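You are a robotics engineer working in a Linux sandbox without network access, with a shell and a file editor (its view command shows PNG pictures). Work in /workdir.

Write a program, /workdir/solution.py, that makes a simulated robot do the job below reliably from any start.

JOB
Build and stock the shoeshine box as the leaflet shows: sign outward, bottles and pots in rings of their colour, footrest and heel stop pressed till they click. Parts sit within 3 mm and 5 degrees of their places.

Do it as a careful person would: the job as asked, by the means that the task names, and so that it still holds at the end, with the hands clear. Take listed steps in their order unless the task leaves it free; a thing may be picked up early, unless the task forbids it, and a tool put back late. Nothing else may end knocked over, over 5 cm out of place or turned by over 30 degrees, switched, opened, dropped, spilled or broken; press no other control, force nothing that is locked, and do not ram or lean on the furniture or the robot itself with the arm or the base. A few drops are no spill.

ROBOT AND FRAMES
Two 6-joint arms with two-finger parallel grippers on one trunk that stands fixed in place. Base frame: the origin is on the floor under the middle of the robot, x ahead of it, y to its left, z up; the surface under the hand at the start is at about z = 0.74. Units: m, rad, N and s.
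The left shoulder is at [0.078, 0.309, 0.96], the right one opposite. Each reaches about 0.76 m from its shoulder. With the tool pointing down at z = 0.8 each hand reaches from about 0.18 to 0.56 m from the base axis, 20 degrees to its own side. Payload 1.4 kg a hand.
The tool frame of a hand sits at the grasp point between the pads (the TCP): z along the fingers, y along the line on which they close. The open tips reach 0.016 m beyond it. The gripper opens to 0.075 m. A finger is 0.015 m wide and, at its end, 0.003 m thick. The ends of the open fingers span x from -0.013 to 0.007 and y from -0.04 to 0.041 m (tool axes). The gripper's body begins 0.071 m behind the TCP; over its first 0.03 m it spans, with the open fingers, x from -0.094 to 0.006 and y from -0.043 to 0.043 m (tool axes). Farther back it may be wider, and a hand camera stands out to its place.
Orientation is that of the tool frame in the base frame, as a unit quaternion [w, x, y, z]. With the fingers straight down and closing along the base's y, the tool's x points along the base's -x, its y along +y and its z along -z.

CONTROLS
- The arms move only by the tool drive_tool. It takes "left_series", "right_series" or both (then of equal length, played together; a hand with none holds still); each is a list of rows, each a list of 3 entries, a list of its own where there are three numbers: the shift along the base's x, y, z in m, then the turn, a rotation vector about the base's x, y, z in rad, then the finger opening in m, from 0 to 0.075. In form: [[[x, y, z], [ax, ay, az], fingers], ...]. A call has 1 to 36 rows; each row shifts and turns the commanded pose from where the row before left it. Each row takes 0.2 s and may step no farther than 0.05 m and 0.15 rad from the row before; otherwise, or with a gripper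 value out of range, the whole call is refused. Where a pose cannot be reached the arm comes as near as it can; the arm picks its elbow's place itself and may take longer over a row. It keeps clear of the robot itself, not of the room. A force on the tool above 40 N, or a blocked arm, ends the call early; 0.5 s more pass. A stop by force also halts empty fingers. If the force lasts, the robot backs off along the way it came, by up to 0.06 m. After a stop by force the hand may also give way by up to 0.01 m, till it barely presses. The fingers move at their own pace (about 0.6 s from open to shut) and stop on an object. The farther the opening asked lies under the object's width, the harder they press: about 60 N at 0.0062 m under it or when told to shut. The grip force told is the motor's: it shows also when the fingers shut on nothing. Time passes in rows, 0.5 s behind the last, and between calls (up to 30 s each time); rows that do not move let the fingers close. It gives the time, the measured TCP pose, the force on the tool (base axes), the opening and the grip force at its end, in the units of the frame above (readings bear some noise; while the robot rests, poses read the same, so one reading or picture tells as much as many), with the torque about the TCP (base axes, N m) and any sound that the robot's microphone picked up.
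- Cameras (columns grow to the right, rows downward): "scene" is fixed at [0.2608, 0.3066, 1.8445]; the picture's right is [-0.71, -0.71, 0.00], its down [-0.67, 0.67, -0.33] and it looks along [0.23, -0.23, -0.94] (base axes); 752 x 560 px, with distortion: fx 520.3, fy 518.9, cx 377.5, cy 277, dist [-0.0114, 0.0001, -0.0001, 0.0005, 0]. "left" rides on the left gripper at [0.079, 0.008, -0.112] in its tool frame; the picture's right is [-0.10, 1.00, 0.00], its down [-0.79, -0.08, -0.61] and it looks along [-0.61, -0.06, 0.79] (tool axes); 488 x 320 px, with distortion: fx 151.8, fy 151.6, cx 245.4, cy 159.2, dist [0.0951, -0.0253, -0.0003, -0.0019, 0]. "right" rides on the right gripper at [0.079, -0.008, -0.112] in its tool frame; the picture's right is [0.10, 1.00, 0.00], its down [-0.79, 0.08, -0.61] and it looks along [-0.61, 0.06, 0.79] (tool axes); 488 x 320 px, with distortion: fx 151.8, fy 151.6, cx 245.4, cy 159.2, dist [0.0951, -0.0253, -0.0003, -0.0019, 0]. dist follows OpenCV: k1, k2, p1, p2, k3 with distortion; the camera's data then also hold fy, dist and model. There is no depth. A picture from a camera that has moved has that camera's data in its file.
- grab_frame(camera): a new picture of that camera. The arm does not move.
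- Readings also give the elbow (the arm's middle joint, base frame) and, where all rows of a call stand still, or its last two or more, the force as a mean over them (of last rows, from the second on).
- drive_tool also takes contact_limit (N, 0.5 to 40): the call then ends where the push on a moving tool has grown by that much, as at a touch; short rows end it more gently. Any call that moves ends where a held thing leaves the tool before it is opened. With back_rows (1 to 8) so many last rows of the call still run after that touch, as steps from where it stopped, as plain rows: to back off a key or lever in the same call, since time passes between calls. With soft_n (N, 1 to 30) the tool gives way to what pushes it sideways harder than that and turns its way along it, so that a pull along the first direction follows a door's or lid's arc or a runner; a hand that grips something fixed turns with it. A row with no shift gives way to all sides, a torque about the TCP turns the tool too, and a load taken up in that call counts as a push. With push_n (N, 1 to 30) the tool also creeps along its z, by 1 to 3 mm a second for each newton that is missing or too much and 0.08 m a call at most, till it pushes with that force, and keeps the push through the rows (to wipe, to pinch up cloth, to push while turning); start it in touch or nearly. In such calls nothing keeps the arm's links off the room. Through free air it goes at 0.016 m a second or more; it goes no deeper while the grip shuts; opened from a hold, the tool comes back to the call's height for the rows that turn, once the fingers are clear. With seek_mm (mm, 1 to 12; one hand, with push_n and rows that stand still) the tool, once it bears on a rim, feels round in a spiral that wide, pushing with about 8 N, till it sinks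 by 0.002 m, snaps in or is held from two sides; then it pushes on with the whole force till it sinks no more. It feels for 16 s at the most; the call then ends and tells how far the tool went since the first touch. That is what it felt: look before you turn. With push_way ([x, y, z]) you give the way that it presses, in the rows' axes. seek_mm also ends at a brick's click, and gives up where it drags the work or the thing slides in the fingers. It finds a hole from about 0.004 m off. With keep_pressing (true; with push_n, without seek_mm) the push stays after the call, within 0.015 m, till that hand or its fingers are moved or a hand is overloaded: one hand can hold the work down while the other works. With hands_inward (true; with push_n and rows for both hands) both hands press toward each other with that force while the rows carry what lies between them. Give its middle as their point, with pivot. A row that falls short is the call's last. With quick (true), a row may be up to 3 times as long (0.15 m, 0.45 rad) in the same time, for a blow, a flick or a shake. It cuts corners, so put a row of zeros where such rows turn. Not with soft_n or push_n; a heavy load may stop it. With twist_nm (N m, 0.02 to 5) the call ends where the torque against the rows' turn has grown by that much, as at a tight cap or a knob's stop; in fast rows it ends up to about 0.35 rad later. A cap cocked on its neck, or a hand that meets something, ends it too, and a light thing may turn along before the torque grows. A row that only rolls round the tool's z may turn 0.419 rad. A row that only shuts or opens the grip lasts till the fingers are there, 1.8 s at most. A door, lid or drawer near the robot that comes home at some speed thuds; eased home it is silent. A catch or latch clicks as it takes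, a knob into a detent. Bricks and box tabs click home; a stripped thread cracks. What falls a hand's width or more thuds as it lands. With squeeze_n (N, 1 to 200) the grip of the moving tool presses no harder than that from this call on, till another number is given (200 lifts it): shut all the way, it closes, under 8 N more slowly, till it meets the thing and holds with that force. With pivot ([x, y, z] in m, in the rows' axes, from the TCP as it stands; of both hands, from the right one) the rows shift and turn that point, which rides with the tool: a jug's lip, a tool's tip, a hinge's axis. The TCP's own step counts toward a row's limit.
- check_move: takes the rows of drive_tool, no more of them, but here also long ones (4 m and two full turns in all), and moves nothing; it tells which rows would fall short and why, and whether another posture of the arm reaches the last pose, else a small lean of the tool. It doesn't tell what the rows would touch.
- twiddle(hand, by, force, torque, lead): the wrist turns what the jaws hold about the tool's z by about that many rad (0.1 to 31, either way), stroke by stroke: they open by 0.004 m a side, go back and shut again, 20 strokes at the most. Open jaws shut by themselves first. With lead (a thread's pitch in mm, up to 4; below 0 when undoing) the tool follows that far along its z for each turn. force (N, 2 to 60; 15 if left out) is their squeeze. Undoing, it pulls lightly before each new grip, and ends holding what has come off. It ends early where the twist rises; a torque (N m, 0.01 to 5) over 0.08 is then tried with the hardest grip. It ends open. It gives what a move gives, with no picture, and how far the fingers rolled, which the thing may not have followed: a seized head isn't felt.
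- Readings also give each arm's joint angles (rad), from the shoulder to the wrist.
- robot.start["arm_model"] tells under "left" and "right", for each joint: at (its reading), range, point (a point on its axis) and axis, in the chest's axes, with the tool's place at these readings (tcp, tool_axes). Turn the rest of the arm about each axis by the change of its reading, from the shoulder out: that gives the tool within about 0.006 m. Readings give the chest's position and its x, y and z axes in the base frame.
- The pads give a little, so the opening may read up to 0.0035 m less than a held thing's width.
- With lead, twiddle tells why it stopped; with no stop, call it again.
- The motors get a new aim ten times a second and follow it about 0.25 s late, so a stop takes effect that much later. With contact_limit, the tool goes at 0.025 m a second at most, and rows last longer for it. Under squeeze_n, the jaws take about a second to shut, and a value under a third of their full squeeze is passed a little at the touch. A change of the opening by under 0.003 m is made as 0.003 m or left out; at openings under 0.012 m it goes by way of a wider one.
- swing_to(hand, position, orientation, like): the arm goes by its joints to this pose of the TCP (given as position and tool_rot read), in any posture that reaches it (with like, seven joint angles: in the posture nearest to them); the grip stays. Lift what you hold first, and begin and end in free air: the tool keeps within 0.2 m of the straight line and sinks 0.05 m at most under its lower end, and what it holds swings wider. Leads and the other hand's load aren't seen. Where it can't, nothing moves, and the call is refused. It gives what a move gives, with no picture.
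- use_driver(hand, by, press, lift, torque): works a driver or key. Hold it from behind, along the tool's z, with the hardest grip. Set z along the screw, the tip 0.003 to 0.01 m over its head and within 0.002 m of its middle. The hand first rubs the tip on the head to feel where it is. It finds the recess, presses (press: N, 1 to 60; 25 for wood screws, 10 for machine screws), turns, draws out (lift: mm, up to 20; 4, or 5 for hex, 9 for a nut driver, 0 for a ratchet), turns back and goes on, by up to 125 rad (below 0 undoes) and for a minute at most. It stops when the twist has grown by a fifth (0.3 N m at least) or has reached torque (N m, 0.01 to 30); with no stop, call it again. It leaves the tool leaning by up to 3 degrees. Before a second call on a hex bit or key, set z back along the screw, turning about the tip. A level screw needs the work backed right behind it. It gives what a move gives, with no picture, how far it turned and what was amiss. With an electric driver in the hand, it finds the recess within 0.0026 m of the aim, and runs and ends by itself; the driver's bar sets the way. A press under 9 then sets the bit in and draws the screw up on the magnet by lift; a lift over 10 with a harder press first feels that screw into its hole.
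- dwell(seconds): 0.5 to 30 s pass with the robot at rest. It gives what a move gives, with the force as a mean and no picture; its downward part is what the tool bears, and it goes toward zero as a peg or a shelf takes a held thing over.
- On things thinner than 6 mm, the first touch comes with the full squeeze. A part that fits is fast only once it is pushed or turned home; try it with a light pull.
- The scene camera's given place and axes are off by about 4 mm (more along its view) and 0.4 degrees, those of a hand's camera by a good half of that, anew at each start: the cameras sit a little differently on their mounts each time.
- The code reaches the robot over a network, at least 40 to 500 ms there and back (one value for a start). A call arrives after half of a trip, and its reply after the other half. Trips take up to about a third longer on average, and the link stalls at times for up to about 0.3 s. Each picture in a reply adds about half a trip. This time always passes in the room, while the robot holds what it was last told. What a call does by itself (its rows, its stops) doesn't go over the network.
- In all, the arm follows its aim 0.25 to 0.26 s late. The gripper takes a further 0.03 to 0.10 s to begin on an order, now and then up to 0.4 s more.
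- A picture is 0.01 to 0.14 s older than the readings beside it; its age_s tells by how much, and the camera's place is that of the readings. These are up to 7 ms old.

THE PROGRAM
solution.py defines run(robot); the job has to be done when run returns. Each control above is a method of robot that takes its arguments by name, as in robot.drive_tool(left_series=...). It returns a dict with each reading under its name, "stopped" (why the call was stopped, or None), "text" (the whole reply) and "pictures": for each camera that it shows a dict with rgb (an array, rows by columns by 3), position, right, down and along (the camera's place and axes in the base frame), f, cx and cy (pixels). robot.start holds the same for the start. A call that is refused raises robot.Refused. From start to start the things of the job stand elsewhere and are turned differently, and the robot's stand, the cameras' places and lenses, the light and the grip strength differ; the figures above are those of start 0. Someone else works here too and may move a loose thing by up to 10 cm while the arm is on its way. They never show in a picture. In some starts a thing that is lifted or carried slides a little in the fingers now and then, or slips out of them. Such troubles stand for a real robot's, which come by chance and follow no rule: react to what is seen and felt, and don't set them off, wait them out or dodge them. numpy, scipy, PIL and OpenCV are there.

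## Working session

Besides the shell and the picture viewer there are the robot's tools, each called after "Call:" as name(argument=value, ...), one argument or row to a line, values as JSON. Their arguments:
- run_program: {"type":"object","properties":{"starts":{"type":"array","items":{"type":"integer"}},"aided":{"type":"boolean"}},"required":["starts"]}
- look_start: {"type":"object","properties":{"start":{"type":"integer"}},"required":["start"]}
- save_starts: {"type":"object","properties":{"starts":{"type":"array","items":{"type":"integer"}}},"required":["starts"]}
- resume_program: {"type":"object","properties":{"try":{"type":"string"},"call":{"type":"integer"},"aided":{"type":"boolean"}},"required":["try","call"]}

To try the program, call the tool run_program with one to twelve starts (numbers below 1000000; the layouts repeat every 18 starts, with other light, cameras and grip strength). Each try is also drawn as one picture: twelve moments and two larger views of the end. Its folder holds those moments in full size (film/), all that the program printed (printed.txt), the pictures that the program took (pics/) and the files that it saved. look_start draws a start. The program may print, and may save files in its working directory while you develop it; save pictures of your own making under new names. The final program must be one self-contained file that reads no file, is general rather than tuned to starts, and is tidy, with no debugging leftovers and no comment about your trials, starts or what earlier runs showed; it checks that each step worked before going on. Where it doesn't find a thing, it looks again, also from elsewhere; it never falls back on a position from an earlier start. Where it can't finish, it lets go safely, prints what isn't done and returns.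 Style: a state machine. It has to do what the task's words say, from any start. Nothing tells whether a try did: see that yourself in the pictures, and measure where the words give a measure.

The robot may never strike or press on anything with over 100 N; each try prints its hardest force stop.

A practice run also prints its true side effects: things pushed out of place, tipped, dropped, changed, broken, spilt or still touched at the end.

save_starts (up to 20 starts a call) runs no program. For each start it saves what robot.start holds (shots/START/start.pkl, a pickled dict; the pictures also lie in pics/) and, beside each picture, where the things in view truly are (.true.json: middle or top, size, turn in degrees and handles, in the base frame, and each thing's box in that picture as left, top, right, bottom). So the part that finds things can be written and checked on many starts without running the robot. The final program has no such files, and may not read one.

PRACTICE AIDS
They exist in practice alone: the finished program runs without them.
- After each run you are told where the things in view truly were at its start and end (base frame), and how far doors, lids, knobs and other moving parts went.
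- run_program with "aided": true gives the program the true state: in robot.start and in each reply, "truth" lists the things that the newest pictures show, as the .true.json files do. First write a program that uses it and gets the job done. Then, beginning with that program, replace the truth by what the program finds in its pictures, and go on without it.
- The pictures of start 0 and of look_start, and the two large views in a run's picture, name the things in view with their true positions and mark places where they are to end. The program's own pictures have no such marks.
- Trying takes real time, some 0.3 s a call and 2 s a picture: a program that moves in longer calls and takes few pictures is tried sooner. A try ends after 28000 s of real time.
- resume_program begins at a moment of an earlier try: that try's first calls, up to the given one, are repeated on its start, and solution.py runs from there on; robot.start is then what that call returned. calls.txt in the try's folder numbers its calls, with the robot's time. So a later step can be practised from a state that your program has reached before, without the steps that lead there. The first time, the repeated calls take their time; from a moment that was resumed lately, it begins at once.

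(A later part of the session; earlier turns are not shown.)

```bash
cd /workdir && cat src/40_belief.py src/50_arm.py
```

```text
# ------------------------------------------------------------------------------ belief

def spread(shift_mm, turn_deg):
    """The covariance of a pose with these standard deviations."""
    return np.diag(np.r_[np.broadcast_to(shift_mm, 3) * MM,
                         np.broadcast_to(turn_deg, 3) * DEG] ** 2)


def tolerances(shift_mm, turn_deg):
    """Weights that measure a shift and a turn in these units."""
    return np.sqrt(np.linalg.inv(spread(shift_mm, turn_deg)))


def both(turn):
    return block_diag(turn, turn)


class Belief:
    """One Kalman filter over the errors of all places, of the cameras and of the arms."""

    def __init__(self):
        self.covariance = np.zeros((0, 0))
        self.members = []

    def enrol(self, member, covariance):
        first = len(self.covariance)
        self.covariance = block_diag(self.covariance, covariance)
        self.members.append(member)
        return slice(first, len(self.covariance))

    def rows(self, member, block):
        result = np.zeros((len(block), len(self.covariance)))
        result[:, member.slot] = block
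        return result

    def doubt(self, jacobian):
        return jacobian @ self.covariance @ jacobian.T

    def update(self, jacobian, information, pull):
        cross = self.covariance @ jacobian.T
        gain = cross @ np.linalg.inv(np.eye(len(pull)) + information @ jacobian @ cross)
        self.covariance -= gain @ information @ cross.T
        self.covariance = (self.covariance + self.covariance.T) / 2
        step = gain @ pull
        for member in self.members:
            member.correct(step[member.slot])

    def rewrite(self, member, rows, noise):
        """Makes the member's errors a mix of all present errors, plus noise."""
        cross = rows @ self.covariance
        self.covariance[member.slot], self.covariance[:, member.slot] = cross, cross.T
        self.covariance[member.slot, member.slot] = cross @ rows.T + noise

    def loosen(self, member, noise, keep=1.0):
        self.rewrite(member, self.rows(member, np.eye(len(noise)) * keep), noise)


class Ground:
    """The base frame, as the root that things and cameras hang on."""

    pose = np.eye(4)

    def __init__(self, belief):
        self.belief = belief

    def jacobian(self, point):
        return np.zeros((6, len(self.belief.covariance)))


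class Node:
    """Something with an uncertain pose on its parent."""

    def __init__(self, parent, place, covariance):
        self.belief, self.parent = parent.belief, parent
        self.local = inverse(parent.pose) @ place
        self.slot = self.belief.enrol(self, covariance)

    @property
    def pose(self):
        return self.parent.pose @ self.local

    def correct(self, step):
        self.local = nudged(self.local, step)

    def jacobian(self, point):
        """How all errors shift a point that rides on the node, and how they turn the node."""
        own = both(self.parent.pose[:3, :3])
        own[:3, 3:] = np.cross(own[3:, 3:].T, point - self.pose[:3, 3]).T
        return self.parent.jacobian(point) + self.belief.rows(self, own)

    def against(self, other):
        """How all errors move the node as seen from the other one."""
        origin = self.pose[:3, 3]
        return self.jacobian(origin) - other.jacobian(origin)

    def attach(self, parent):
        """Hangs the node on another parent without moving it."""
        rows = both(parent.pose[:3, :3].T) @ self.against(parent)
        self.local, self.parent = inverse(parent.pose) @ self.pose, parent
        self.belief.rewrite(self, rows, np.zeros((6, 6)))

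    def reset(self, parent, place, covariance):
        self.local, self.parent = inverse(parent.pose) @ place, parent
        self.belief.loosen(self, covariance, keep=0.0)


# -------------------------------------------------------------------------------- arms

# The joints are swing, shoulder, elbow, wrist pitch, wrist tilt and roll.  With all at zero
# the upper arm stands upright, the forearm points ahead and the fingers point down.
JOINT_AXES = np.array([EZ, EY, EY, EY, EX, EZ])
LINK_ENDS = np.array([(20, 0, 0), (0, 0, 264), (245, 0, 60), (0, 0, -74), (0, 0, 0),
                      (-44, 0, -166.4)]) * MM
JOINT_LOW = np.array([-2.0, -1.4, -1.13, -3.0, -1.25, -1.99])
JOINT_HIGH = np.array([2.0, 1.9, 1.35, -0.10, 1.25, 1.99])
STIFFNESS = np.array([80.0, 80.0, 80.0, 10.0, 10.0, 10.0])
FRICTION_LEAD = np.array([6.5, 15.0, 18.0, 22.0, 15.0, 15.0]) * 1e-3
SHOULDER = np.eye(6)[1]
# For each joint: zero error, sag, gear error, and a rest that varies with posture.
USUAL_ERRORS = np.outer([0, 1, 0, 0], [0, -1, 0, -4, -6, 0]) * DEG
ERROR_SPREADS = np.array([[2.0] * 6, [0, 1, 1.5, 3, 3, 0], [0.2] * 6, [0.12] * 6]) * DEG
USUAL_LEAN, STAND_DOUBT = turned(EY, -0.8 * DEG), spread((8, 2.5, 2.5), (0.2, 0.4, 0))
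FINGERS_DOWN = pose(turn=np.diag([-1.0, 1.0, -1.0]))
FULL_OPENING = 0.075
ROW_TIME = 0.2


class Mishap(Exception):
    """Something did not go as planned."""


def cuboid(xs, ys, zs):
    return Solid(grid(xs, ys, zs) * MM)


def drum(radius, start, end):
    start, end = np.array(start, float), np.array(end, float)
    ring = compass(12) @ np.linalg.svd([end - start])[2][::-1] * radius
    return Solid(np.r_[start + ring, end + ring] * MM)


def finger_solids(sign):
    """Slabs between cross sections, each given as (z, least x, thickness)."""
    sections = [(16, -6, 3), (0, -16, 4.5), (-20, -34, 10), (-40, -57, 18), (-56, -95, 25),
                (-68, -97, 26)]
    corners = [np.array([(x, 0, z), (x, sign * thick, z), (-6, sign * thick, z),
                         (6, sign * 0.8 * thick, z), (6, 0, z)]) for z, x, thick in sections]
    return [Solid(np.r_[a, b] * MM) for a, b in zip(corners, corners[1:])]


def hand_pose(place, yaw=0.0, pitch=0.0):
    """Fingers down, then pitched away from the hand's camera and swung about the vertical."""
    return pose(place) @ turned(EZ, yaw) @ turned(EY, -pitch) @ FINGERS_DOWN


class Chain:
    """The kinematics of one arm on its stand."""

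    def __init__(self, stand):
        self.stand = stand

    def frames(self, angles):
        """The frames of the six links and of the tool, for any array of postures."""
        angles = np.asarray(angles)
        frames = np.tile(np.eye(4), (*angles.shape[:-1], 7, 1, 1))
        turns = rot((angles[..., None] * JOINT_AXES).reshape(-1, 3)).reshape(*angles.shape, 3, 3)
        turn, place = self.stand.local[:3, :3], self.stand.local[:3, 3]
        for joint, end in enumerate(LINK_ENDS):
            turn = turn @ turns[..., joint, :, :]
            frames[..., joint, :3, :3], frames[..., joint, :3, 3] = turn, place
            place = place + turn @ end
        frames[..., 6, :3, :3], frames[..., 6, :3, 3] = turn @ FINGERS_DOWN[:3, :3], place
        return frames

    def tool(self, angles):
        return self.frames(angles)[..., 6, :, :]

    def rates(self, angles, point):
        """How each joint shifts a point that rides on the tool, and how it turns the tool."""
        frames = self.frames(angles)[..., :6, :, :]
        axes = (frames[..., :3, :3] @ JOINT_AXES[..., None])[..., 0]
        levers = np.asarray(point)[..., None, :] - frames[..., :3, 3]
        return np.swapaxes(np.concatenate([np.cross(axes, levers), axes], -1), -1, -2)

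    def solve(self, poses):
        """The postures for tool poses.  Out of reach, the elbow comes out past its limit."""
        poses = inverse(self.stand.local) @ poses
        turn = poses[..., :3, :3] @ FINGERS_DOWN[:3, :3]
        wrist = poses[..., :3, 3] - turn @ LINK_ENDS[5]
        swing = np.arctan2(wrist[..., 1], wrist[..., 0])
        cos, sin = np.cos(swing)[..., None], np.sin(swing)[..., None]
        ahead = cos * turn[..., 0, :] + sin * turn[..., 1, :]
        aside = cos * turn[..., 1, :] - sin * turn[..., 0, :]
        pitch = np.arctan2(ahead[..., 2], turn[..., 2, 2])
        out = norm(wrist[..., :2]) - LINK_ENDS[0, 0] - LINK_ENDS[3, 2] * np.sin(pitch)
        up = wrist[..., 2] - LINK_ENDS[3, 2] * np.cos(pitch)
        upper, fore = norm(LINK_ENDS[1:3])
        bend = np.arccos(np.clip((out ** 2 + up ** 2 - upper ** 2 - fore ** 2)
                                 / (2 * upper * fore), -1, 1))
        shoulder = np.arctan2(out, up) - np.arctan2(fore * np.sin(bend),
                                                    upper + fore * np.cos(bend))
        elbow = bend - np.arctan2(LINK_ENDS[2, 0], LINK_ENDS[2, 2])
        return np.stack([swing, shoulder, elbow, pitch - shoulder - elbow,
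                         -np.arcsin(np.clip(aside[..., 2], -1, 1)),
                         np.arctan2(aside[..., 0], aside[..., 1])], -1)

    def raised(self, angles, heights):
        """The postures with the tool higher up, pitched as little as reach demands."""
        tools = shifted(self.tool(angles), np.outer(heights, EZ))
        sideways = np.c_[-np.sin(angles[:, 0]), np.cos(angles[:, 0]), np.zeros(len(angles))]
        pitches = np.arange(-40, 71) * DEG
        tools = np.repeat(tools[:, None], len(pitches), axis=1)
        turns = rot((-pitches[:, None] * sideways[:, None]).reshape(-1, 3))
        tools[..., :3, :3] = turns.reshape(len(angles), -1, 3, 3) @ tools[..., :3, :3]
        options = self.solve(tools)
        lacking = np.maximum(0, np.minimum(0.03, self.leeway(angles))[:, None] - 1e-6
                             - self.leeway(options))
        best = options[np.arange(len(angles)), np.argmin(30 * lacking + abs(pitches), axis=1)]
        return np.clip(best, JOINT_LOW, JOINT_HIGH)

    @staticmethod
    def leeway(angles):
        return np.minimum(angles - JOINT_LOW, JOINT_HIGH - angles).min(axis=-1)


class Limb(Chain):
    """The bulk of one arm."""

    def __init__(self, stand, sign):
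        super().__init__(stand)
        self.sign = sign
        self.link_solids = {
            1: [cuboid((-42, 42), (-50, 50), (-45, 305))],
            2: [drum(42, (-30, 0, 20), (275, 0, 65))],
            3: [drum(31, (35, 0, -74), (97, 0, -74)), cuboid((-30, 75), (-32, 32), (-45, 25))]}
        self.palm = [cuboid((-93, 6), (-51, 51), (-78, -67)),
                     cuboid((-93, 0), (-40, 40), (-106, -78)),
                     drum(32, (-44, 0, -100), (-44, 0, -197))]
        self.camera_mount = [drum(5, (-15, 0, -128), (79, sign * 8, -128)),
                             drum(18, (83, sign * 8 - 15, -127), (83, sign * 8 + 15, -127))]
        self.fingers = {side: finger_solids(side) for side in (-1, 1)}
        skins = {side: skin(solids, 8 * MM) for side, solids in self.fingers.items()}
        skins[0] = skin(self.palm + self.camera_mount, 10 * MM)
        self.hand_skin = np.vstack(list(skins.values()))
        self.hand_sides = np.repeat(list(skins), [len(points) for points in skins.values()])
        self.link_skins = {link: skin(self.link_solids[link], 25 * MM) for link in (2, 3)}

    def points(self, angles, gap):
        """Points that cover the hand and the forearm, for each posture."""
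        frames = self.frames(angles).astype(np.float32)
        hand = self.hand_skin + np.outer(self.hand_sides * gap / 2, EY)
        return np.concatenate([apply(frames[..., link, :, :], points.astype(np.float32))
                               for link, points in {6: hand, **self.link_skins}.items()], -2)

    def self_clearance(self, angles):
        """How far the hand's camera stays from the middle lines of its own arm."""
        frames = self.frames(angles)
        camera = apply(frames[..., 6, :, :], self.camera_mount[1].middle[None])
        starts, links = frames[..., 1:3, :3, 3], np.diff(frames[..., 1:4, :3, 3], axis=-2)
        share = np.clip(dot(camera - starts, links) / dot(links, links), 0, 1)
        return norm(camera - starts - links * share[..., None]).min(axis=-1)


class Arm(Limb):
    """Drives one arm and learns how it differs from its readings and its commands."""

    def __init__(self, robot, side, ground):
        sign = 1 if side == "left" else -1
        foot = pose(np.round(robot.start["chest position"], 3) + (0.06, sign * 0.3, 0))
        super().__init__(Node(ground, foot @ USUAL_LEAN, STAND_DOUBT), sign)
        self.as_read = Chain(Node(ground, foot, spread(0, 0)))
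        self.robot, self.side, self.belief = robot, side, ground.belief
        self.errors = USUAL_ERRORS.copy()
        self.slot = self.belief.enrol(self, np.diag(ERROR_SPREADS.ravel() ** 2))
        # For each joint: middle and half width of the commands under which friction holds it.
        self.band = np.c_[np.zeros(6), FRICTION_LEAD]
        self.band_doubt = np.eye(2) * (0.25 * FRICTION_LEAD[:, None, None]) ** 2
        self.held = None
        self.clicks = 0
        self.reply = robot.start
        self.opening = self.gap
        self.command = self._read_tool()
        self.angles = self.as_read.solve(self.command)
        self.pose = self.command
        self.camera = Node(self, camera_pose(robot.start["pictures"][side]), spread(2.5, 0.25))

    @property
    def gap(self):
        return float(np.clip(self.reply[self.side + "_finger_gap"], 0, FULL_OPENING))

    @property
    def posture(self):
        return self.angles + self._offsets(self.angles + self.errors[0])

    def _read_tool(self):
        w, x, y, z = self.reply[self.side + "_tool_rot"]
        return pose(self.reply[self.side + "_position"],
                    Rotation.from_quat([x, y, z, w]).as_matrix())

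    def _levers(self, angles):
        """The gripper's lever arm about each joint."""
        middle = apply(self.tool(angles), np.array([(-0.04, 0, -0.11)]))[..., 0, :]
        return self.rates(angles, middle)[..., 2, :]

    def _features(self, angles):
        return np.stack(np.broadcast_arrays(1.0, self._levers(angles), angles, 1.0), -2)

    def _offsets(self, angles):
        return (self._features(angles) * self.errors).sum(axis=-2)

    def correct(self, step):
        self.errors += step.reshape(self.errors.shape)
        self.pose = self.tool(self.posture)

    def jacobian(self, point):
        rates = self.rates(self.posture, point)
        own = np.hstack([rates * feature for feature in self._features(self.posture)])
        return self.stand.jacobian(point) + self.belief.rows(self, own)

    def _read_angles(self):
        """The posture that agrees best with the readings of tool, elbow and joints."""
        chain = self.as_read
        angles = chain.solve(self._read_tool())
        elbow, tip = chain.frames(angles)[[2, 6], :3, 3]
        motors = np.delete(self.reply[self.side + "_joint angles"], 2)
        motors = (motors - np.pi / 2 * np.array([0, 0, 1, 1, 1, 0])) * (
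            -self.sign, 1, 1, 1, self.sign, self.sign)
        slopes = np.r_[chain.rates(angles, tip),
                       chain.rates(angles, elbow)[:3] * (1, 1, 0, 0, 0, 0), np.eye(6)]
        misses = np.r_[np.zeros(6), self.reply[self.side + "_elbow"] - elbow, motors - angles]
        weights = np.repeat([8, 1, 4, 1, 1], 3)
        return angles + np.linalg.lstsq(slopes * weights[:, None], misses * weights)[0]

    def note(self, reply):
        """Takes in new readings."""
        self.reply = reply
        angles = self._read_angles()
        keep = np.ones_like(self.errors)
        keep[-1] = np.exp(-norm(angles - self.angles) / 0.6 - 0.03)
        self.angles = angles
        self.belief.loosen(self, np.diag(((1 - keep ** 2) * ERROR_SPREADS ** 2).ravel()),
                           keep.ravel())
        self.correct(self.errors * (keep - 1))

    def bodies(self, with_camera=True):
        frames = self.frames(self.posture)
        return ([(solids, frames[link]) for link, solids in self.link_solids.items()]
                + [(self.palm + self.camera_mount * with_camera, self.pose)]
                + [(solids, self.pose @ pose(side * self.gap / 2 * EY))
                   for side, solids in self.fingers.items()])

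    def _lead(self, angles, force, point=None):
        """How far the command has to lie ahead of the joints to exert this upward force."""
        point = self.tool(angles)[..., :3, 3] if point is None else point
        return self.rates(angles, point)[..., 2, :] * force / STIFFNESS

    def _neutral(self, angles):
        """The command under which the joints rest where they are."""
        weight = self.held.kind.weight if self.held else 0.0
        return angles + self.band[:, 0] + self._lead(angles, weight + SHOULDER)

    def _send(self, commands, openings=None, **options):
        """Plays postures as rows, at least one row for each."""
        rows = []
        openings = np.broadcast_to(self.opening if openings is None else openings, len(commands))
        for goal, opening in zip(self.as_read.tool(commands), openings):
            twist = twist_between(self.command, goal)
            count = int(max(norm(twist[:3]) / 0.049, norm(twist[3:]) / 0.148)) + 1
            rows += [[*(twist / count).reshape(2, 3).tolist(), float(opening)]] * count
            self.command, self.opening = goal, opening
        for first in range(0, len(rows), 36):
            series = {self.side + "_series": rows[first:first + 36]}
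            self.note(self.robot.drive_tool(**series, **options))
            self.clicks += any(word in str(self.reply.get("heard")) for word in ("click", "snap"))
            if self.reply["stopped"]:
                self.command = self._read_tool()
                raise Mishap(self.reply["stopped"])

    def _jitter(self):
        """The covariance of where the joints stop, around where they were sent."""
        inverse_rates = np.linalg.pinv(self.rates(self.angles, self.pose[:3, 3]), 1e-3)
        return (inverse_rates @ spread(0.45, 0.08) @ inverse_rates.T
                + np.diag(0.12 * FRICTION_LEAD) ** 2)

    def _learn_band(self, lag, ways, travel):
        self.band_doubt += np.diag([1.5e-3, 0.7e-3]) ** 2 * min(1, norm(travel) + 0.25)
        jitter = np.diag(self._jitter())
        lag = lag + 0.7 * np.sqrt(jitter) * ways * (ways * travel < 0.3 * ways * (travel + lag))
        slopes = np.c_[abs(ways), ways]
        cross = dot(self.band_doubt, slopes[:, None])
        gain = cross / (dot(cross, slopes) + jitter)[:, None]
        self.band_doubt -= gain[:, :, None] * cross[:, None]
        self.band += gain * np.clip(lag, -0.015, 0.015)[:, None]
        self.band[:, 1] = np.clip(self.band[:, 1], 0.4 * FRICTION_LEAD, 2 * FRICTION_LEAD)

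    def _drive(self, path, free):
        """Goes through these readings, leading each joint by what its friction takes."""
        start = self.angles
        steps = np.diff(path, axis=0, prepend=[start])
        ways = np.sign(steps) * (abs(steps) > 1e-4)
        leads = ways * (self.band[:, 1] + 0.033 * SHOULDER * abs(self._levers(path)))
        rest = self._neutral(path[-1])
        self._send(np.vstack([self._neutral(start) + 0.7 * leads[0], self._neutral(path) + leads,
                              *[rest + leads[-1]] * 3, rest]))
        if free:
            self._learn_band(path[-1] - self.angles, ways[-1], self.angles - start)

    def follow(self, postures, free=True):
        self._drive(postures - self._offsets(postures), free)

    def adjust(self, goal, point, weights, free=True):
        """Takes a small step toward a true pose, with only those joints that are worth it."""
        rates = weights @ self.rates(self.posture, point)
        error, jitter = rates @ (self.solve(goal) - self.posture), self._jitter()
        options = []
        for used in itertools.product((0, 1), repeat=6):
            part = rates * used
            step = np.linalg.lstsq(part, error)[0]
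            cost = norm(error - part @ step) ** 2 + 0.5 * np.trace(part @ jitter @ part.T)
            options.append((cost + 0.15 * sum(used), step))
        step = min(options, key=lambda option: option[0])[1]
        path = np.linspace(self.angles, self.angles + step, int(abs(step).max() / 0.012) + 2)
        if step.any():
            self._drive(path[1:], free)
        return step.any()

    def _shoulder_turn(self, angles, rise):
        return SHOULDER * rise / self.rates(angles, self.tool(angles)[:3, 3])[2, 1]

    def lifted(self, tool, rise):
        """The tool pose from which the shoulder alone brings the tool down to the given one."""
        angles = self.solve(tool)
        return self.tool(angles + self._shoulder_turn(angles, rise))

    def nod(self, rise):
        """Raises or lowers the tool slowly by the shoulder alone, which keeps its aim best."""
        goal = self.angles + self._shoulder_turn(self.posture, rise)
        self._drive(np.linspace(self.angles, goal, int(abs(rise) / (5 * MM)) + 2)[1:], False)

    def press(self, force, point):
        """Presses down through a point for a moment, and tells whether something clicked."""
        clicks = self.clicks
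        forces = np.r_[np.arange(4, force, 4), [force] * 3, np.arange(force, 0, -6), 0]
        self._send(self._neutral(self.angles)
                   + np.outer(-forces, self._lead(self.posture, 1.0, point)))
        return self.clicks > clicks

    def line(self, goal, speed):
        """The postures along a straight way to a true tool pose, one for each row."""
        twist = twist_between(self.pose, goal)
        count = int(max(norm(twist[:3]), 0.15 * norm(twist[3:])) / (0.2 * speed)) + 1
        return self.solve(np.array([nudged(self.pose, twist * (i + 1) / count)
                                    for i in range(count)]))

    def set_fingers(self, opening, rows=1, **options):
        openings = np.linspace(self.gap, opening, rows + 1)[1:]
        self._send([self._neutral(self.angles)] * rows, openings, **options)

    def holds(self, width):
        return self.gap > 0.3 * width
```

```bash
cd /workdir && cat src/55_kinds.py src/60_world.py
```

```text
# ------------------------------------------------------------------------------- parts

ROUND = 24
GRASP = np.dtype([("tool", float, (4, 4)), ("width", float), ("cost", float)])


def pinches(point, width, pitches, yaws=(0,), cost=0.0, pad=3):
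    """Grasps that put the spot of the pads which lies `pad` mm beyond the TCP on a point."""
    return [(hand_pose(np.array(point) * MM, yaw * DEG, pitch * DEG) @ pose(-pad * MM * EZ),
             width * MM, cost + (pitch / 45) ** 2) for yaw in yaws for pitch in pitches]


class Kind:
    """What the parts of one sort share.  Turned by 1 / folds of a turn, a part is the same."""

    def __init__(self, shape, folds, weight=0.0, grasps=(), rests=((0, 0, 0),), height=0):
        self.shape, self.folds, self.weight = shape, folds, weight
        self.grasps = np.array(list(grasps), GRASP)
        self.symmetries = np.array([turned(EZ, 2 * np.pi * i / folds) for i in range(folds)])
        turns = [turned(np.array(rest), DEG) for rest in rests]
        self.rests = [shifted(turn, (height * MM - apply(turn, shape.corners)[:, 2].min()) * EZ)
                      for turn in turns]


def round_kind(shape, weight, *grips):
    """Each grip is given as (height, width, cost)."""
    grasps = [grasp for height, width, cost in grips
              for grasp in pinches((0, 0, height), width, range(-50, 81, 10), cost=cost)]
    return Kind(shape, ROUND, weight, grasps, [(0, 0, 0), (0, 90, 0)])


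def panel_kind(name):
    """A panel is best held so that one of its ends lies under the hand's camera."""
    offsets = {0: 0.0, 20: 0.3, -18: 1.0} if "end" in name else {42: 0.0, 62: 0.6, 10: 3.0}
    grasps = [grasp for offset, cost in offsets.items() for sign, yaw in ((-1, 0), (1, 180))
              for grasp in pinches((sign * offset, 0, 32), 6, range(-20, 51, 10), [yaw], cost)]
    return Kind(panel_shape(name), 1 if "sign" in name else 2, 0.3, grasps)


def deck_kind():
    """The fingers reach into two of the wells."""
    grasps = []
    for colour, cost in (("white", 0.0), ("black", 3.0)):
        pot, bottle = np.array(POT_WELLS["red"]), np.array(BOTTLE_WELLS[colour])
        across = unit(pot - bottle)
        rims = np.array([pot - 18.5 * across, bottle + 13 * across])
        yaw = np.arctan2(-across[0], across[1]) / DEG
        grasps += pinches((*rims.mean(axis=0), 4), norm(rims[0] - rims[1]), range(-20, 46, 5),
                          [yaw, yaw + 180], cost, pad=6)
    return Kind(deck_shape(), 1, 1.6, grasps, height=16)


def bar_kind(shape, folds, weight, height, *grips, **options):
    """Each grip is given as (place along the part, width, cost)."""
    grasps = [grasp for x, width, cost in grips for grasp in
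              pinches((x, 0, height), width, range(-30, 51, 10), (0, 180), cost, pad=8)]
    return Kind(shape, folds, weight, grasps, **options)


def catalogue():
    """All things, in the order in which they are looked for."""
    pillar = round_kind(pillar_shape(), 0.2, (56, 24, 0), (66, 24, 0.7))
    dauber = round_kind(dauber_shape(), 0.2, (84, 16, 0))
    heel_grasps = pinches((0, 0, PIN_LENGTH + 8), 40, range(-60, 96, 5), pad=12.5)
    return {
        "frame": Kind(frame_shape(), 2),
        "deck": deck_kind(),
        "battens": Kind(battens_shape(), 2),
        "full rack": Kind(rack_shape(RACK_SLOTS), 1),
        "rack": Kind(rack_shape(), 2),
        **{name: panel_kind(name) for name in RACK_SLOTS},
        "leaflet": Kind(leaflet_shape(), 1, rests=[(60, 0, 0)]),
        "footrest": bar_kind(footrest_shape(), 1, 1.2, 12, (0, 52, 0), (-25, 50, 1), (25, 54, 1)),
        **{colour + " pot": round_kind(pot_shape(colour), 0.6, (67, 40, 0), (73, 40, 1))
           for colour in POT_WELLS},
        "brush": bar_kind(brush_shape(), 2, 0.4, 23, (0, 31, 0), (-15, 31, 0.2), (15, 31, 0.2),
                          (-28, 31, 0.6), (28, 31, 0.6)),
        **{colour + " bottle": round_kind(bottle_shape(colour), 0.5, (90, 22, 0), (66, 30, 0.3))
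           for colour in BOTTLE_WELLS},
        "pillar 1": pillar, "pillar 2": pillar, "dauber 1": dauber, "dauber 2": dauber,
        "block": Kind(block_shape(), 2),
        "heel stop": Kind(heel_stop_shape(), 2, 0.1, heel_grasps, [(0, 90, 0)])}


@dataclasses.dataclass(frozen=True)
class Step:
    """A part's seat on the frame, and how far the part slides down to it, in mm."""

    name: str
    place: tuple
    depth: float
    guide: str = "frame"
    yaw: float = 0.0
    clicks: bool = False

    @property
    def seat(self):
        return pose(np.array(self.place) * MM) @ turned(EZ, self.yaw * DEG)


WELL_DEPTH = DECK_TOP - BASE_TOP
STEPS = [
    Step("sign panel", (0, -70, BASE_TOP), 42),
    Step("long panel", (0, 70, BASE_TOP), 42),
    Step("end panel 1", (-118, 0, BASE_TOP), 42, yaw=90),
    Step("end panel 2", (118, 0, BASE_TOP), 42, yaw=90),
    Step("deck", (0, 0, POST_TOP), ROD_TOP - POST_TOP),
    *[Step(colour + " pot", (*well, BASE_TOP), WELL_DEPTH, "deck")
      for colour, well in POT_WELLS.items()],
    *[Step(colour + " bottle", (*well, BASE_TOP), WELL_DEPTH, "deck")
      for colour, well in BOTTLE_WELLS.items()],
    Step("dauber 1", (*DAUBER_WELLS[0], BASE_TOP), WELL_DEPTH, "deck"),
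    Step("dauber 2", (*DAUBER_WELLS[1], BASE_TOP), WELL_DEPTH, "deck"),
    Step("brush", (0, 0, DECK_TOP - RECESS_DEPTH), RECESS_DEPTH, "deck"),
    Step("pillar 1", (-ROD_X, 0, DECK_TOP), ROD_TOP - DECK_TOP),
    Step("pillar 2", (ROD_X, 0, DECK_TOP), ROD_TOP - DECK_TOP),
    Step("footrest", (0, 0, DECK_TOP + 70), ROD_TOP - DECK_TOP - 70, clicks=True),
    Step("heel stop", (HEEL_HOLE_X, 0, DECK_TOP + 88 - PIN_LENGTH), PIN_LENGTH, "footrest",
         clicks=True),
]


# ------------------------------------------------------------------------------- world

TABLE_AXES = (np.arange(0.15, 1.0, 0.005), np.arange(-0.75, 0.85, 0.005))
TABLE_POINTS = grid(*TABLE_AXES, [TABLE_Z])
ON_TABLE = spread((4, 4, 0.05), (0.02, 0.02, 3))
IN_HAND = spread((3, 0.2, 3), (1.5, 4, 1.5))
ANY_WAY = spread(3, 3)
KEPT_VIEWS = 13
MOVED = 20
FL = [0.15, 0.15, 0.3]


class Thing(Node):
    """A part or a fixture.  It hangs on the ground, on an arm or on the box."""

    def __init__(self, name, kind, ground):
        super().__init__(ground, np.eye(4), np.zeros((6, 6)))
        self.name, self.kind, self.shape = name, kind, kind.shape
        self.known = False
        self.misses = 0
        self.last_seen = 0

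    @property
    def lost(self):
        return self.misses >= 2

    @property
    def middle(self):
        return apply(self.pose, self.shape.middle)[0]

    @property
    def slack(self):
        """How the thing may move on its parent if something pushes it."""
        return {Ground: ON_TABLE, Arm: IN_HAND, Thing: ANY_WAY}[type(self.parent)]


class World:
    """All that is known of the places of the arms and the things."""

    def __init__(self, robot):
        self.robot, self.belief = robot, Belief()
        self.ground = Ground(self.belief)
        self.arms = [Arm(robot, side, self.ground) for side in ("left", "right")]
        self.scene_camera = Node(self.ground, camera_pose(robot.start["pictures"]["scene"]),
                                 spread(6, 0.4))
        mounts = [self.scene_camera] + [node for arm in self.arms
                                        for node in (arm.stand, arm.camera)]
        self.mounts = {node: (node.local, self.belief.covariance[node.slot, node.slot].copy())
                       for node in mounts}
        self.viewpoints = itertools.cycle([Node(self.ground, np.eye(4), ANY_WAY)
                                           for _ in range(KEPT_VIEWS)])
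        self.views = collections.deque(maxlen=KEPT_VIEWS)
        self.greys = {}
        self.view_count = 0
        self.table = np.array([(axis[0], axis[-1]) for axis in TABLE_AXES]).T
        self.things = {name: Thing(name, kind, self.ground) for name, kind in catalogue().items()}

    def known(self, *but):
        return [thing for thing in self.things.values() if thing.known and thing not in but]

    def bodies(self, *but):
        return [(thing.shape.solids, thing.pose) for thing in self.known(*but)]

    def look(self, arm=None):
        """Takes a picture with an arm's camera or the scene camera and learns from it."""
        name = arm.side if arm else "scene"
        newest = max((each.reply for each in self.arms), key=lambda reply: reply["time_s"])
        for each in self.arms:
            if each.reply is not newest:
                each.note(newest)
        view = self._add_view(self.robot.grab_frame(camera=name)["pictures"][name], arm)
        for each in self.arms:
            if each.held:
                self.belief.loosen(each.held, spread(0.1, 0.15))
        for thing in self.known(self.things["leaflet"], self.things["battens"]):
            self.track(view, thing)
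            fit = view.fits[thing]
            if fit and fit.good:
                thing.misses, thing.last_seen = 0, view.number
            elif fit and fit.shown > 0.5 and thing.parent is self.ground:
                thing.misses += thing.name not in ("rack", "block")
        seen(self, view, arm) #DEV
        return view

    def confirm(self, arm, thing):
        """Takes a look, and tells whether the thing is still where it is thought to be."""
        fit = self.look(arm).fits[thing]
        if fit and not fit.good:
            thing.misses += 2
        return not thing.lost

    def find_again(self, thing):
        """Searches the views that were taken since a thing was last seen."""
        views = [view for view in self.views if view.number > thing.last_seen][-5:]
        return thing.known and not thing.lost or bool(views) and self.search(thing, views)

    def forget(self):
        """Starts afresh, with nothing known of the things or of the arms' errors."""
        self.views.clear()
        for thing in self.things.values():
            thing.known = False
        for node, (local, doubt) in self.mounts.items():
            node.reset(node.parent, node.parent.pose @ local, doubt)
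        for arm in self.arms:
            self.belief.loosen(arm, np.diag(ERROR_SPREADS.ravel() ** 2), keep=0.0)
            arm.correct(USUAL_ERRORS - arm.errors)

    def agreement(self):
        """The share of the sightings in the kept views that bear the belief out."""
        return np.mean([True] + [fit.good and not fit.moved for view in self.views
                                 for fit in view.fits.values() if fit])

    def turn_round(self, thing):
        thing.local = thing.local @ turned(EZ, np.pi)

    def take(self, arm, thing, tool):
        """Hangs a thing on the arm whose fingers have just shut on it."""
        self.belief.loosen(thing, spread((1.5, 1.5, 0.3), 1.5))
        off = twist_between(thing.pose @ tool, arm.pose)
        axes = both(arm.pose[:3, :3].T)[[1, 3, 5]]
        information = np.diag([0.5 * MM, 1.0 * DEG, 1.0 * DEG] ** np.array(-2.0))
        pads = arm.pose[:3, 3]
        self.belief.update(axes @ (thing.jacobian(pads) - arm.jacobian(pads)), information,
                           information @ axes @ off)
        self.look(arm)
        thing.attach(arm)
        self.belief.loosen(thing, spread(0.3, 0.7))
        arm.held = thing

    def leave(self, arm, parent, drop):
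        thing, arm.held = arm.held, None
        thing.attach(parent)
        thing.local = shifted(thing.local, -drop * EZ)
        self.belief.loosen(thing, spread((0.7, 0.7, 1.5), 1.5))

    def lose(self, arm):
        thing = arm.held
        self.leave(arm, self.ground, 0)
        thing.known, thing.last_seen = False, self.view_count

    def _add_view(self, picture, arm):
        camera, viewpoint = arm.camera if arm else self.scene_camera, next(self.viewpoints)
        second_order = np.trace(self.belief.doubt(camera.against(self.ground))[3:, 3:])
        viewpoint.reset(camera, camera.pose, spread(300 * second_order, second_order / 2 / DEG))
        viewpoint.attach(self.ground)
        self.view_count += 1
        view = View(picture, viewpoint, self.view_count)
        view.riders = [(solids, inverse(camera.pose) @ place) for each in self.arms
                       for solids, place in each.bodies(with_camera=each is not arm)]
        pixels = grid(*[np.arange(4, size, 6) for size in view.size])
        spots = view.on_level(pixels, TABLE_Z)[:, :2]
        bare = ((spots > (0.24, -0.46)) & (spots < (0.68, 0.6))).all(axis=1)
        bare &= ~view.at(view.cover(view.robot_bodies + self.bodies(), 3), pixels)
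        self.greys[arm] = view.balance(pixels[bare], self.greys.get(arm))
        self.views.append(view)
        return view

    def track(self, view, thing):
        """Improves a thing's pose from a view, if it shows there."""
        shape, pixel = thing.shape, view.pixel_size(thing.middle)
        jacobian = thing.against(view.viewpoint)
        doubt = self.belief.doubt(jacobian) + spread(0.05, 0.02)
        axes = both(thing.parent.pose[:3, :3])
        slack = axes @ thing.slack @ axes.T
        fit = view.fits[thing] = view.examine(shape, thing.pose, self.bodies(thing), doubt, slack)
        if not (fit and fit.good):
            return
        ray = unit(thing.middle - view.pose[:3, 3])
        floor = spread(0.1 + FL[0] * pixel / MM, FL[1] * pixel / shape.radius / DEG)
        floor[:3, :3] += np.outer(ray, ray) * (FL[2] * pixel ** 2 * view.focal[0] / shape.radius) ** 2
        damping = np.linalg.inv(np.eye(6) + fit.information @ (floor + 0.005 * doubt))
        information, pull = damping @ fit.information, damping @ fit.pull
        gains = [pull @ np.linalg.solve(information + np.linalg.inv(prior), pull)
                 for prior in (doubt, doubt + slack)]
        fit.gain = gains[1] - gains[0] #DEV
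        fit.moved = gains[1] - gains[0] > MOVED
        if not fit.sure and (gains[0] > 16 or np.trace(doubt[:3, :3]) > (2 * pixel) ** 2):
            return
        if fit.moved:
            self.belief.loosen(thing, thing.slack)
        self.belief.update(jacobian, information, pull)

    @staticmethod
    def _votes(sights, colour, height):
        """For each spot over the table, how many views show the colour and how many see it."""
        total, count = 0.0, 0
        for view, taken in sights:
            pixels = view.project(TABLE_POINTS + height * EZ)
            open_to_see = view.contains(pixels) & ~view.at(taken, pixels)
            total = total + open_to_see * view.at(view.like(colour), pixels)
            count = count + open_to_see
        return np.reshape([total, count], [2, *map(len, TABLE_AXES)])

    def over_table(self, points, border=0.0):
        flat = points[..., :2]
        return ((flat > self.table[0] + border) & (flat < self.table[1] - border)).all(axis=-1)

    def find_table(self):
        """The table top reaches as far as the views show it grey."""
        total, count = self._votes(self._sights(None, self.views), TABLE, 0)
        votes = np.clip(total - 0.4 * count, -1, 1)
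        for _, axis in itertools.product(range(2), (1, 0)):
            across = TABLE_AXES[1 - axis]
            inside = (across > self.table[0, 1 - axis]) & (across < self.table[1, 1 - axis])
            running = np.cumsum(votes.compress(inside, 1 - axis).sum(axis=1 - axis))
            gains = np.triu(running - running[:, None])
            ends = np.unravel_index(np.argmax(gains), gains.shape)
            self.table[:, axis] = TABLE_AXES[axis][list(ends)]

    def _likely_spots(self, sights, shape, rest, count):
        """The spots over the table that show most of the shape's main colour."""
        colour = np.argmax(np.bincount(shape.patches["colour"], shape.patches["area"]))
        own = apply(rest, shape.patches["point"][shape.patches["colour"] == colour])
        total, seen = self._votes(sights, colour, np.quantile(own[:, 2], 0.6))
        heat = total / (seen + 0.4) * self.over_table(TABLE_POINTS).reshape(total.shape)
        width = 0.3 * np.ptp(own[:, :2], axis=0).min() / 0.005
        heat = (cv2.GaussianBlur(heat, (0, 0), width)
                - 0.6 * cv2.GaussianBlur(heat, (0, 0), 3 * width)).ravel()
        for _ in range(count):
            spot = TABLE_POINTS[np.argmax(heat)]
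            heat[norm(TABLE_POINTS - spot) < 0.8 * shape.radius] = -1
            yield spot

    def _candidates(self, kind, rest, sights):
        """Scored poses in which a thing of this kind may rest on the table."""
        shape = kind.shape
        middle = apply(rest, shape.middle)[0]
        narrow, wide = np.sort(np.ptp(apply(rest, shape.corners)[:, :2], axis=0))
        folds = kind.folds if rest[2, 2] > 0.99 else 1
        angle = np.clip(0.7 * narrow / wide, 0.17, 0.3) * (folds < ROUND)
        starts = [turned(EZ, yaw) @ shifted(rest, -middle * (1, 1, 0))
                  for yaw in np.arange(0, 2 * np.pi / folds, angle or 1)]
        step = 0.004 + 0.04 * wide
        for spot in self._likely_spots(sights, shape, rest, 4):
            centre = spot + middle[2] * EZ
            clear = [(view, taken) for view, taken in sights
                     if view.contains(view.project(centre), 8)
                     and not view.at(taken, view.project(centre))]
            clear = sorted(clear, key=lambda sight: sight[0].pixel_size(centre))[:4]
            if not clear:
                continue
            place = best_place(clear, shape, shifted(starts, spot),
                               grid(*[np.arange(-4, 5) * step] * 2, [0]))[1]
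            score, place = climb(clear, shape, place, step / 2, angle / 2)
            yield score, place
            if folds == 1:
                centre = apply(place, shape.middle)[0]
                yield score, pose(centre) @ turned(EZ, np.pi) @ pose(-centre) @ place

    def _sights(self, thing, views):
        return [(view, view.cover(view.robot_bodies + self.bodies(thing), 1)) for view in views]

    def _merit(self, thing, place, views):
        """How well a pose is borne out by the nearest views, each taken by itself."""
        merits = []
        for view in sorted(views, key=lambda view: view.pixel_size(place[:3, 3])):
            doubt = self.belief.doubt(view.viewpoint.jacobian(place[:3, 3])) + spread(0.2, 0.1)
            fit = view.examine(thing.shape, place, self.bodies(thing), doubt, ON_TABLE)
            merits += [(fit.merit * fit.shown, fit.shown)] if fit else []
            if len(merits) == 5:
                break
        total, weight = np.sum([(0, 0.1), *merits], axis=0)
        return total / weight

    def search(self, thing, views):
        """Looks for a thing anywhere on the table, and tells whether it was found."""
        sights, found = self._sights(thing, views), [(0.0, None)]
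        for rank, rest in enumerate(thing.kind.rests):
            found += [(self._merit(thing, place, views) + 0.3 * score - 0.15 * bool(rank), place)
                      for score, place in self._candidates(thing.kind, rest, sights)
                      if score > 0.25]
            merit, place = max(found, key=lambda each: each[0])
            if merit > 0.85:
                break
        if merit < 0.6:
            return False
        thing.scores = [merit]+sorted([m for m,p in found[1:] if norm(twist_between(p,place)*(1,1,1,.02,.02,.02*(thing.kind.folds==1)))>0.02])[::-1] #DEV
        unsure = max(np.trace(self.belief.doubt(view.viewpoint.jacobian(place[:3, 3])[:3]))
                     for view in views) ** 0.5 / MM + 4
        thing.reset(self.ground, place, spread((unsure, unsure, 0.2), (0.1, 0.1, 6)))
        thing.known, thing.misses, thing.last_seen = True, 0, self.view_count
        trace("found", thing.name, thing.scores[:2], place[:3, 3], place[2, 2]) #DEV
        for view in sorted(views, key=lambda view: view.pixel_size(thing.middle)):
            self.track(view, thing)
        return True

    def find_leaflet(self):
        """The leaflet leans somewhere at the back and faces the robot."""
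        leaflet = self.things["leaflet"]
        sights = self._sights(leaflet, self.views)
        starts = [pose((0.7, 0.1, TABLE_Z)) @ turned(EZ, yaw * DEG) @ leaflet.kind.rests[0]
                  for yaw in range(-110, -69, 10)]
        shifts = grid(np.arange(-0.14, 0.15, 0.02), np.arange(-0.4, 0.41, 0.04), [0])
        place = best_place(sights, leaflet.shape, starts, shifts)[1]
        for _ in range(3):
            place = climb(sights, leaflet.shape, place, 0.01, 5 * DEG)[1]
        leaflet.reset(self.ground, place, ANY_WAY)
        leaflet.known = True

    def evidence(self, thing, points, normal, colour):
        """How much these points on a face of a thing show a colour, and in how many pixels."""
        total, pixels = 0.0, 1e-6
        area = np.prod(np.sort(np.ptp(points, axis=0))[1:])
        world_points = apply(thing.pose, points)
        for view in self.views:
            facing = max(0, unit(view.eye(thing.pose) - points.mean(axis=0)) @ normal - 0.15)
            seen = view.shows(points, thing.shape, thing.pose,
                              view.robot_bodies + self.bodies(thing))
            weight = seen * facing * area / len(points) / view.pixel_size(world_points) ** 2
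            total += weight @ view.at(view.like(COLOUR_NAMES.index(colour)),
                                      view.project(world_points))
            pixels += weight.sum()
        return total / pixels, pixels

    def _put_beside(self, name, other, offset):
        thing = self.things[name]
        thing.reset(other, other.pose @ pose(np.array(offset) * MM), spread((1, 1, 0.3), 0.4))
        thing.attach(self.ground)
        thing.known = True

    def _unpack_rack(self):
        """Tells the sign panel by its lettering, and takes the panels one by one from here on."""
        rack = self.things["full rack"]
        lettering = grid(np.linspace(-60, 60, 25), [-43], np.linspace(20, 38, 4)) * MM
        this_side, other_side = (self.evidence(rack, lettering * (1, sign, 1), -sign * EY, "sign")
                                 for sign in (1, -1))
        if (other_side[0] - 0.2) * other_side[1] > (this_side[0] - 0.2) * this_side[1]:
            self.turn_round(rack)
        rack.ev=this_side,other_side #DEV
        for name, offset in {"rack": (0, 0, 0), **RACK_SLOTS}.items():
            self._put_beside(name, rack, offset)
        rack.known = False

    def find_all(self):
        """Looks in the kept views for all that is not known, and tells what is still missing."""
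        things, views = self.things, list(self.views)
        for name, thing in things.items():
            if thing.known or name in ("battens", "rack", *RACK_SLOTS):
                continue
            if name == "leaflet":
                self.find_leaflet()
                self.find_table()
            elif name == "full rack":
                if not things["rack"].known and self.search(thing, views):
                    self._unpack_rack()
            elif self.search(thing, views) and name == "deck":
                self._put_beside("battens", thing, (0, 0, -16))
        return [name for name in ("frame", *(step.name for step in STEPS))
                if not things[name].known]
```

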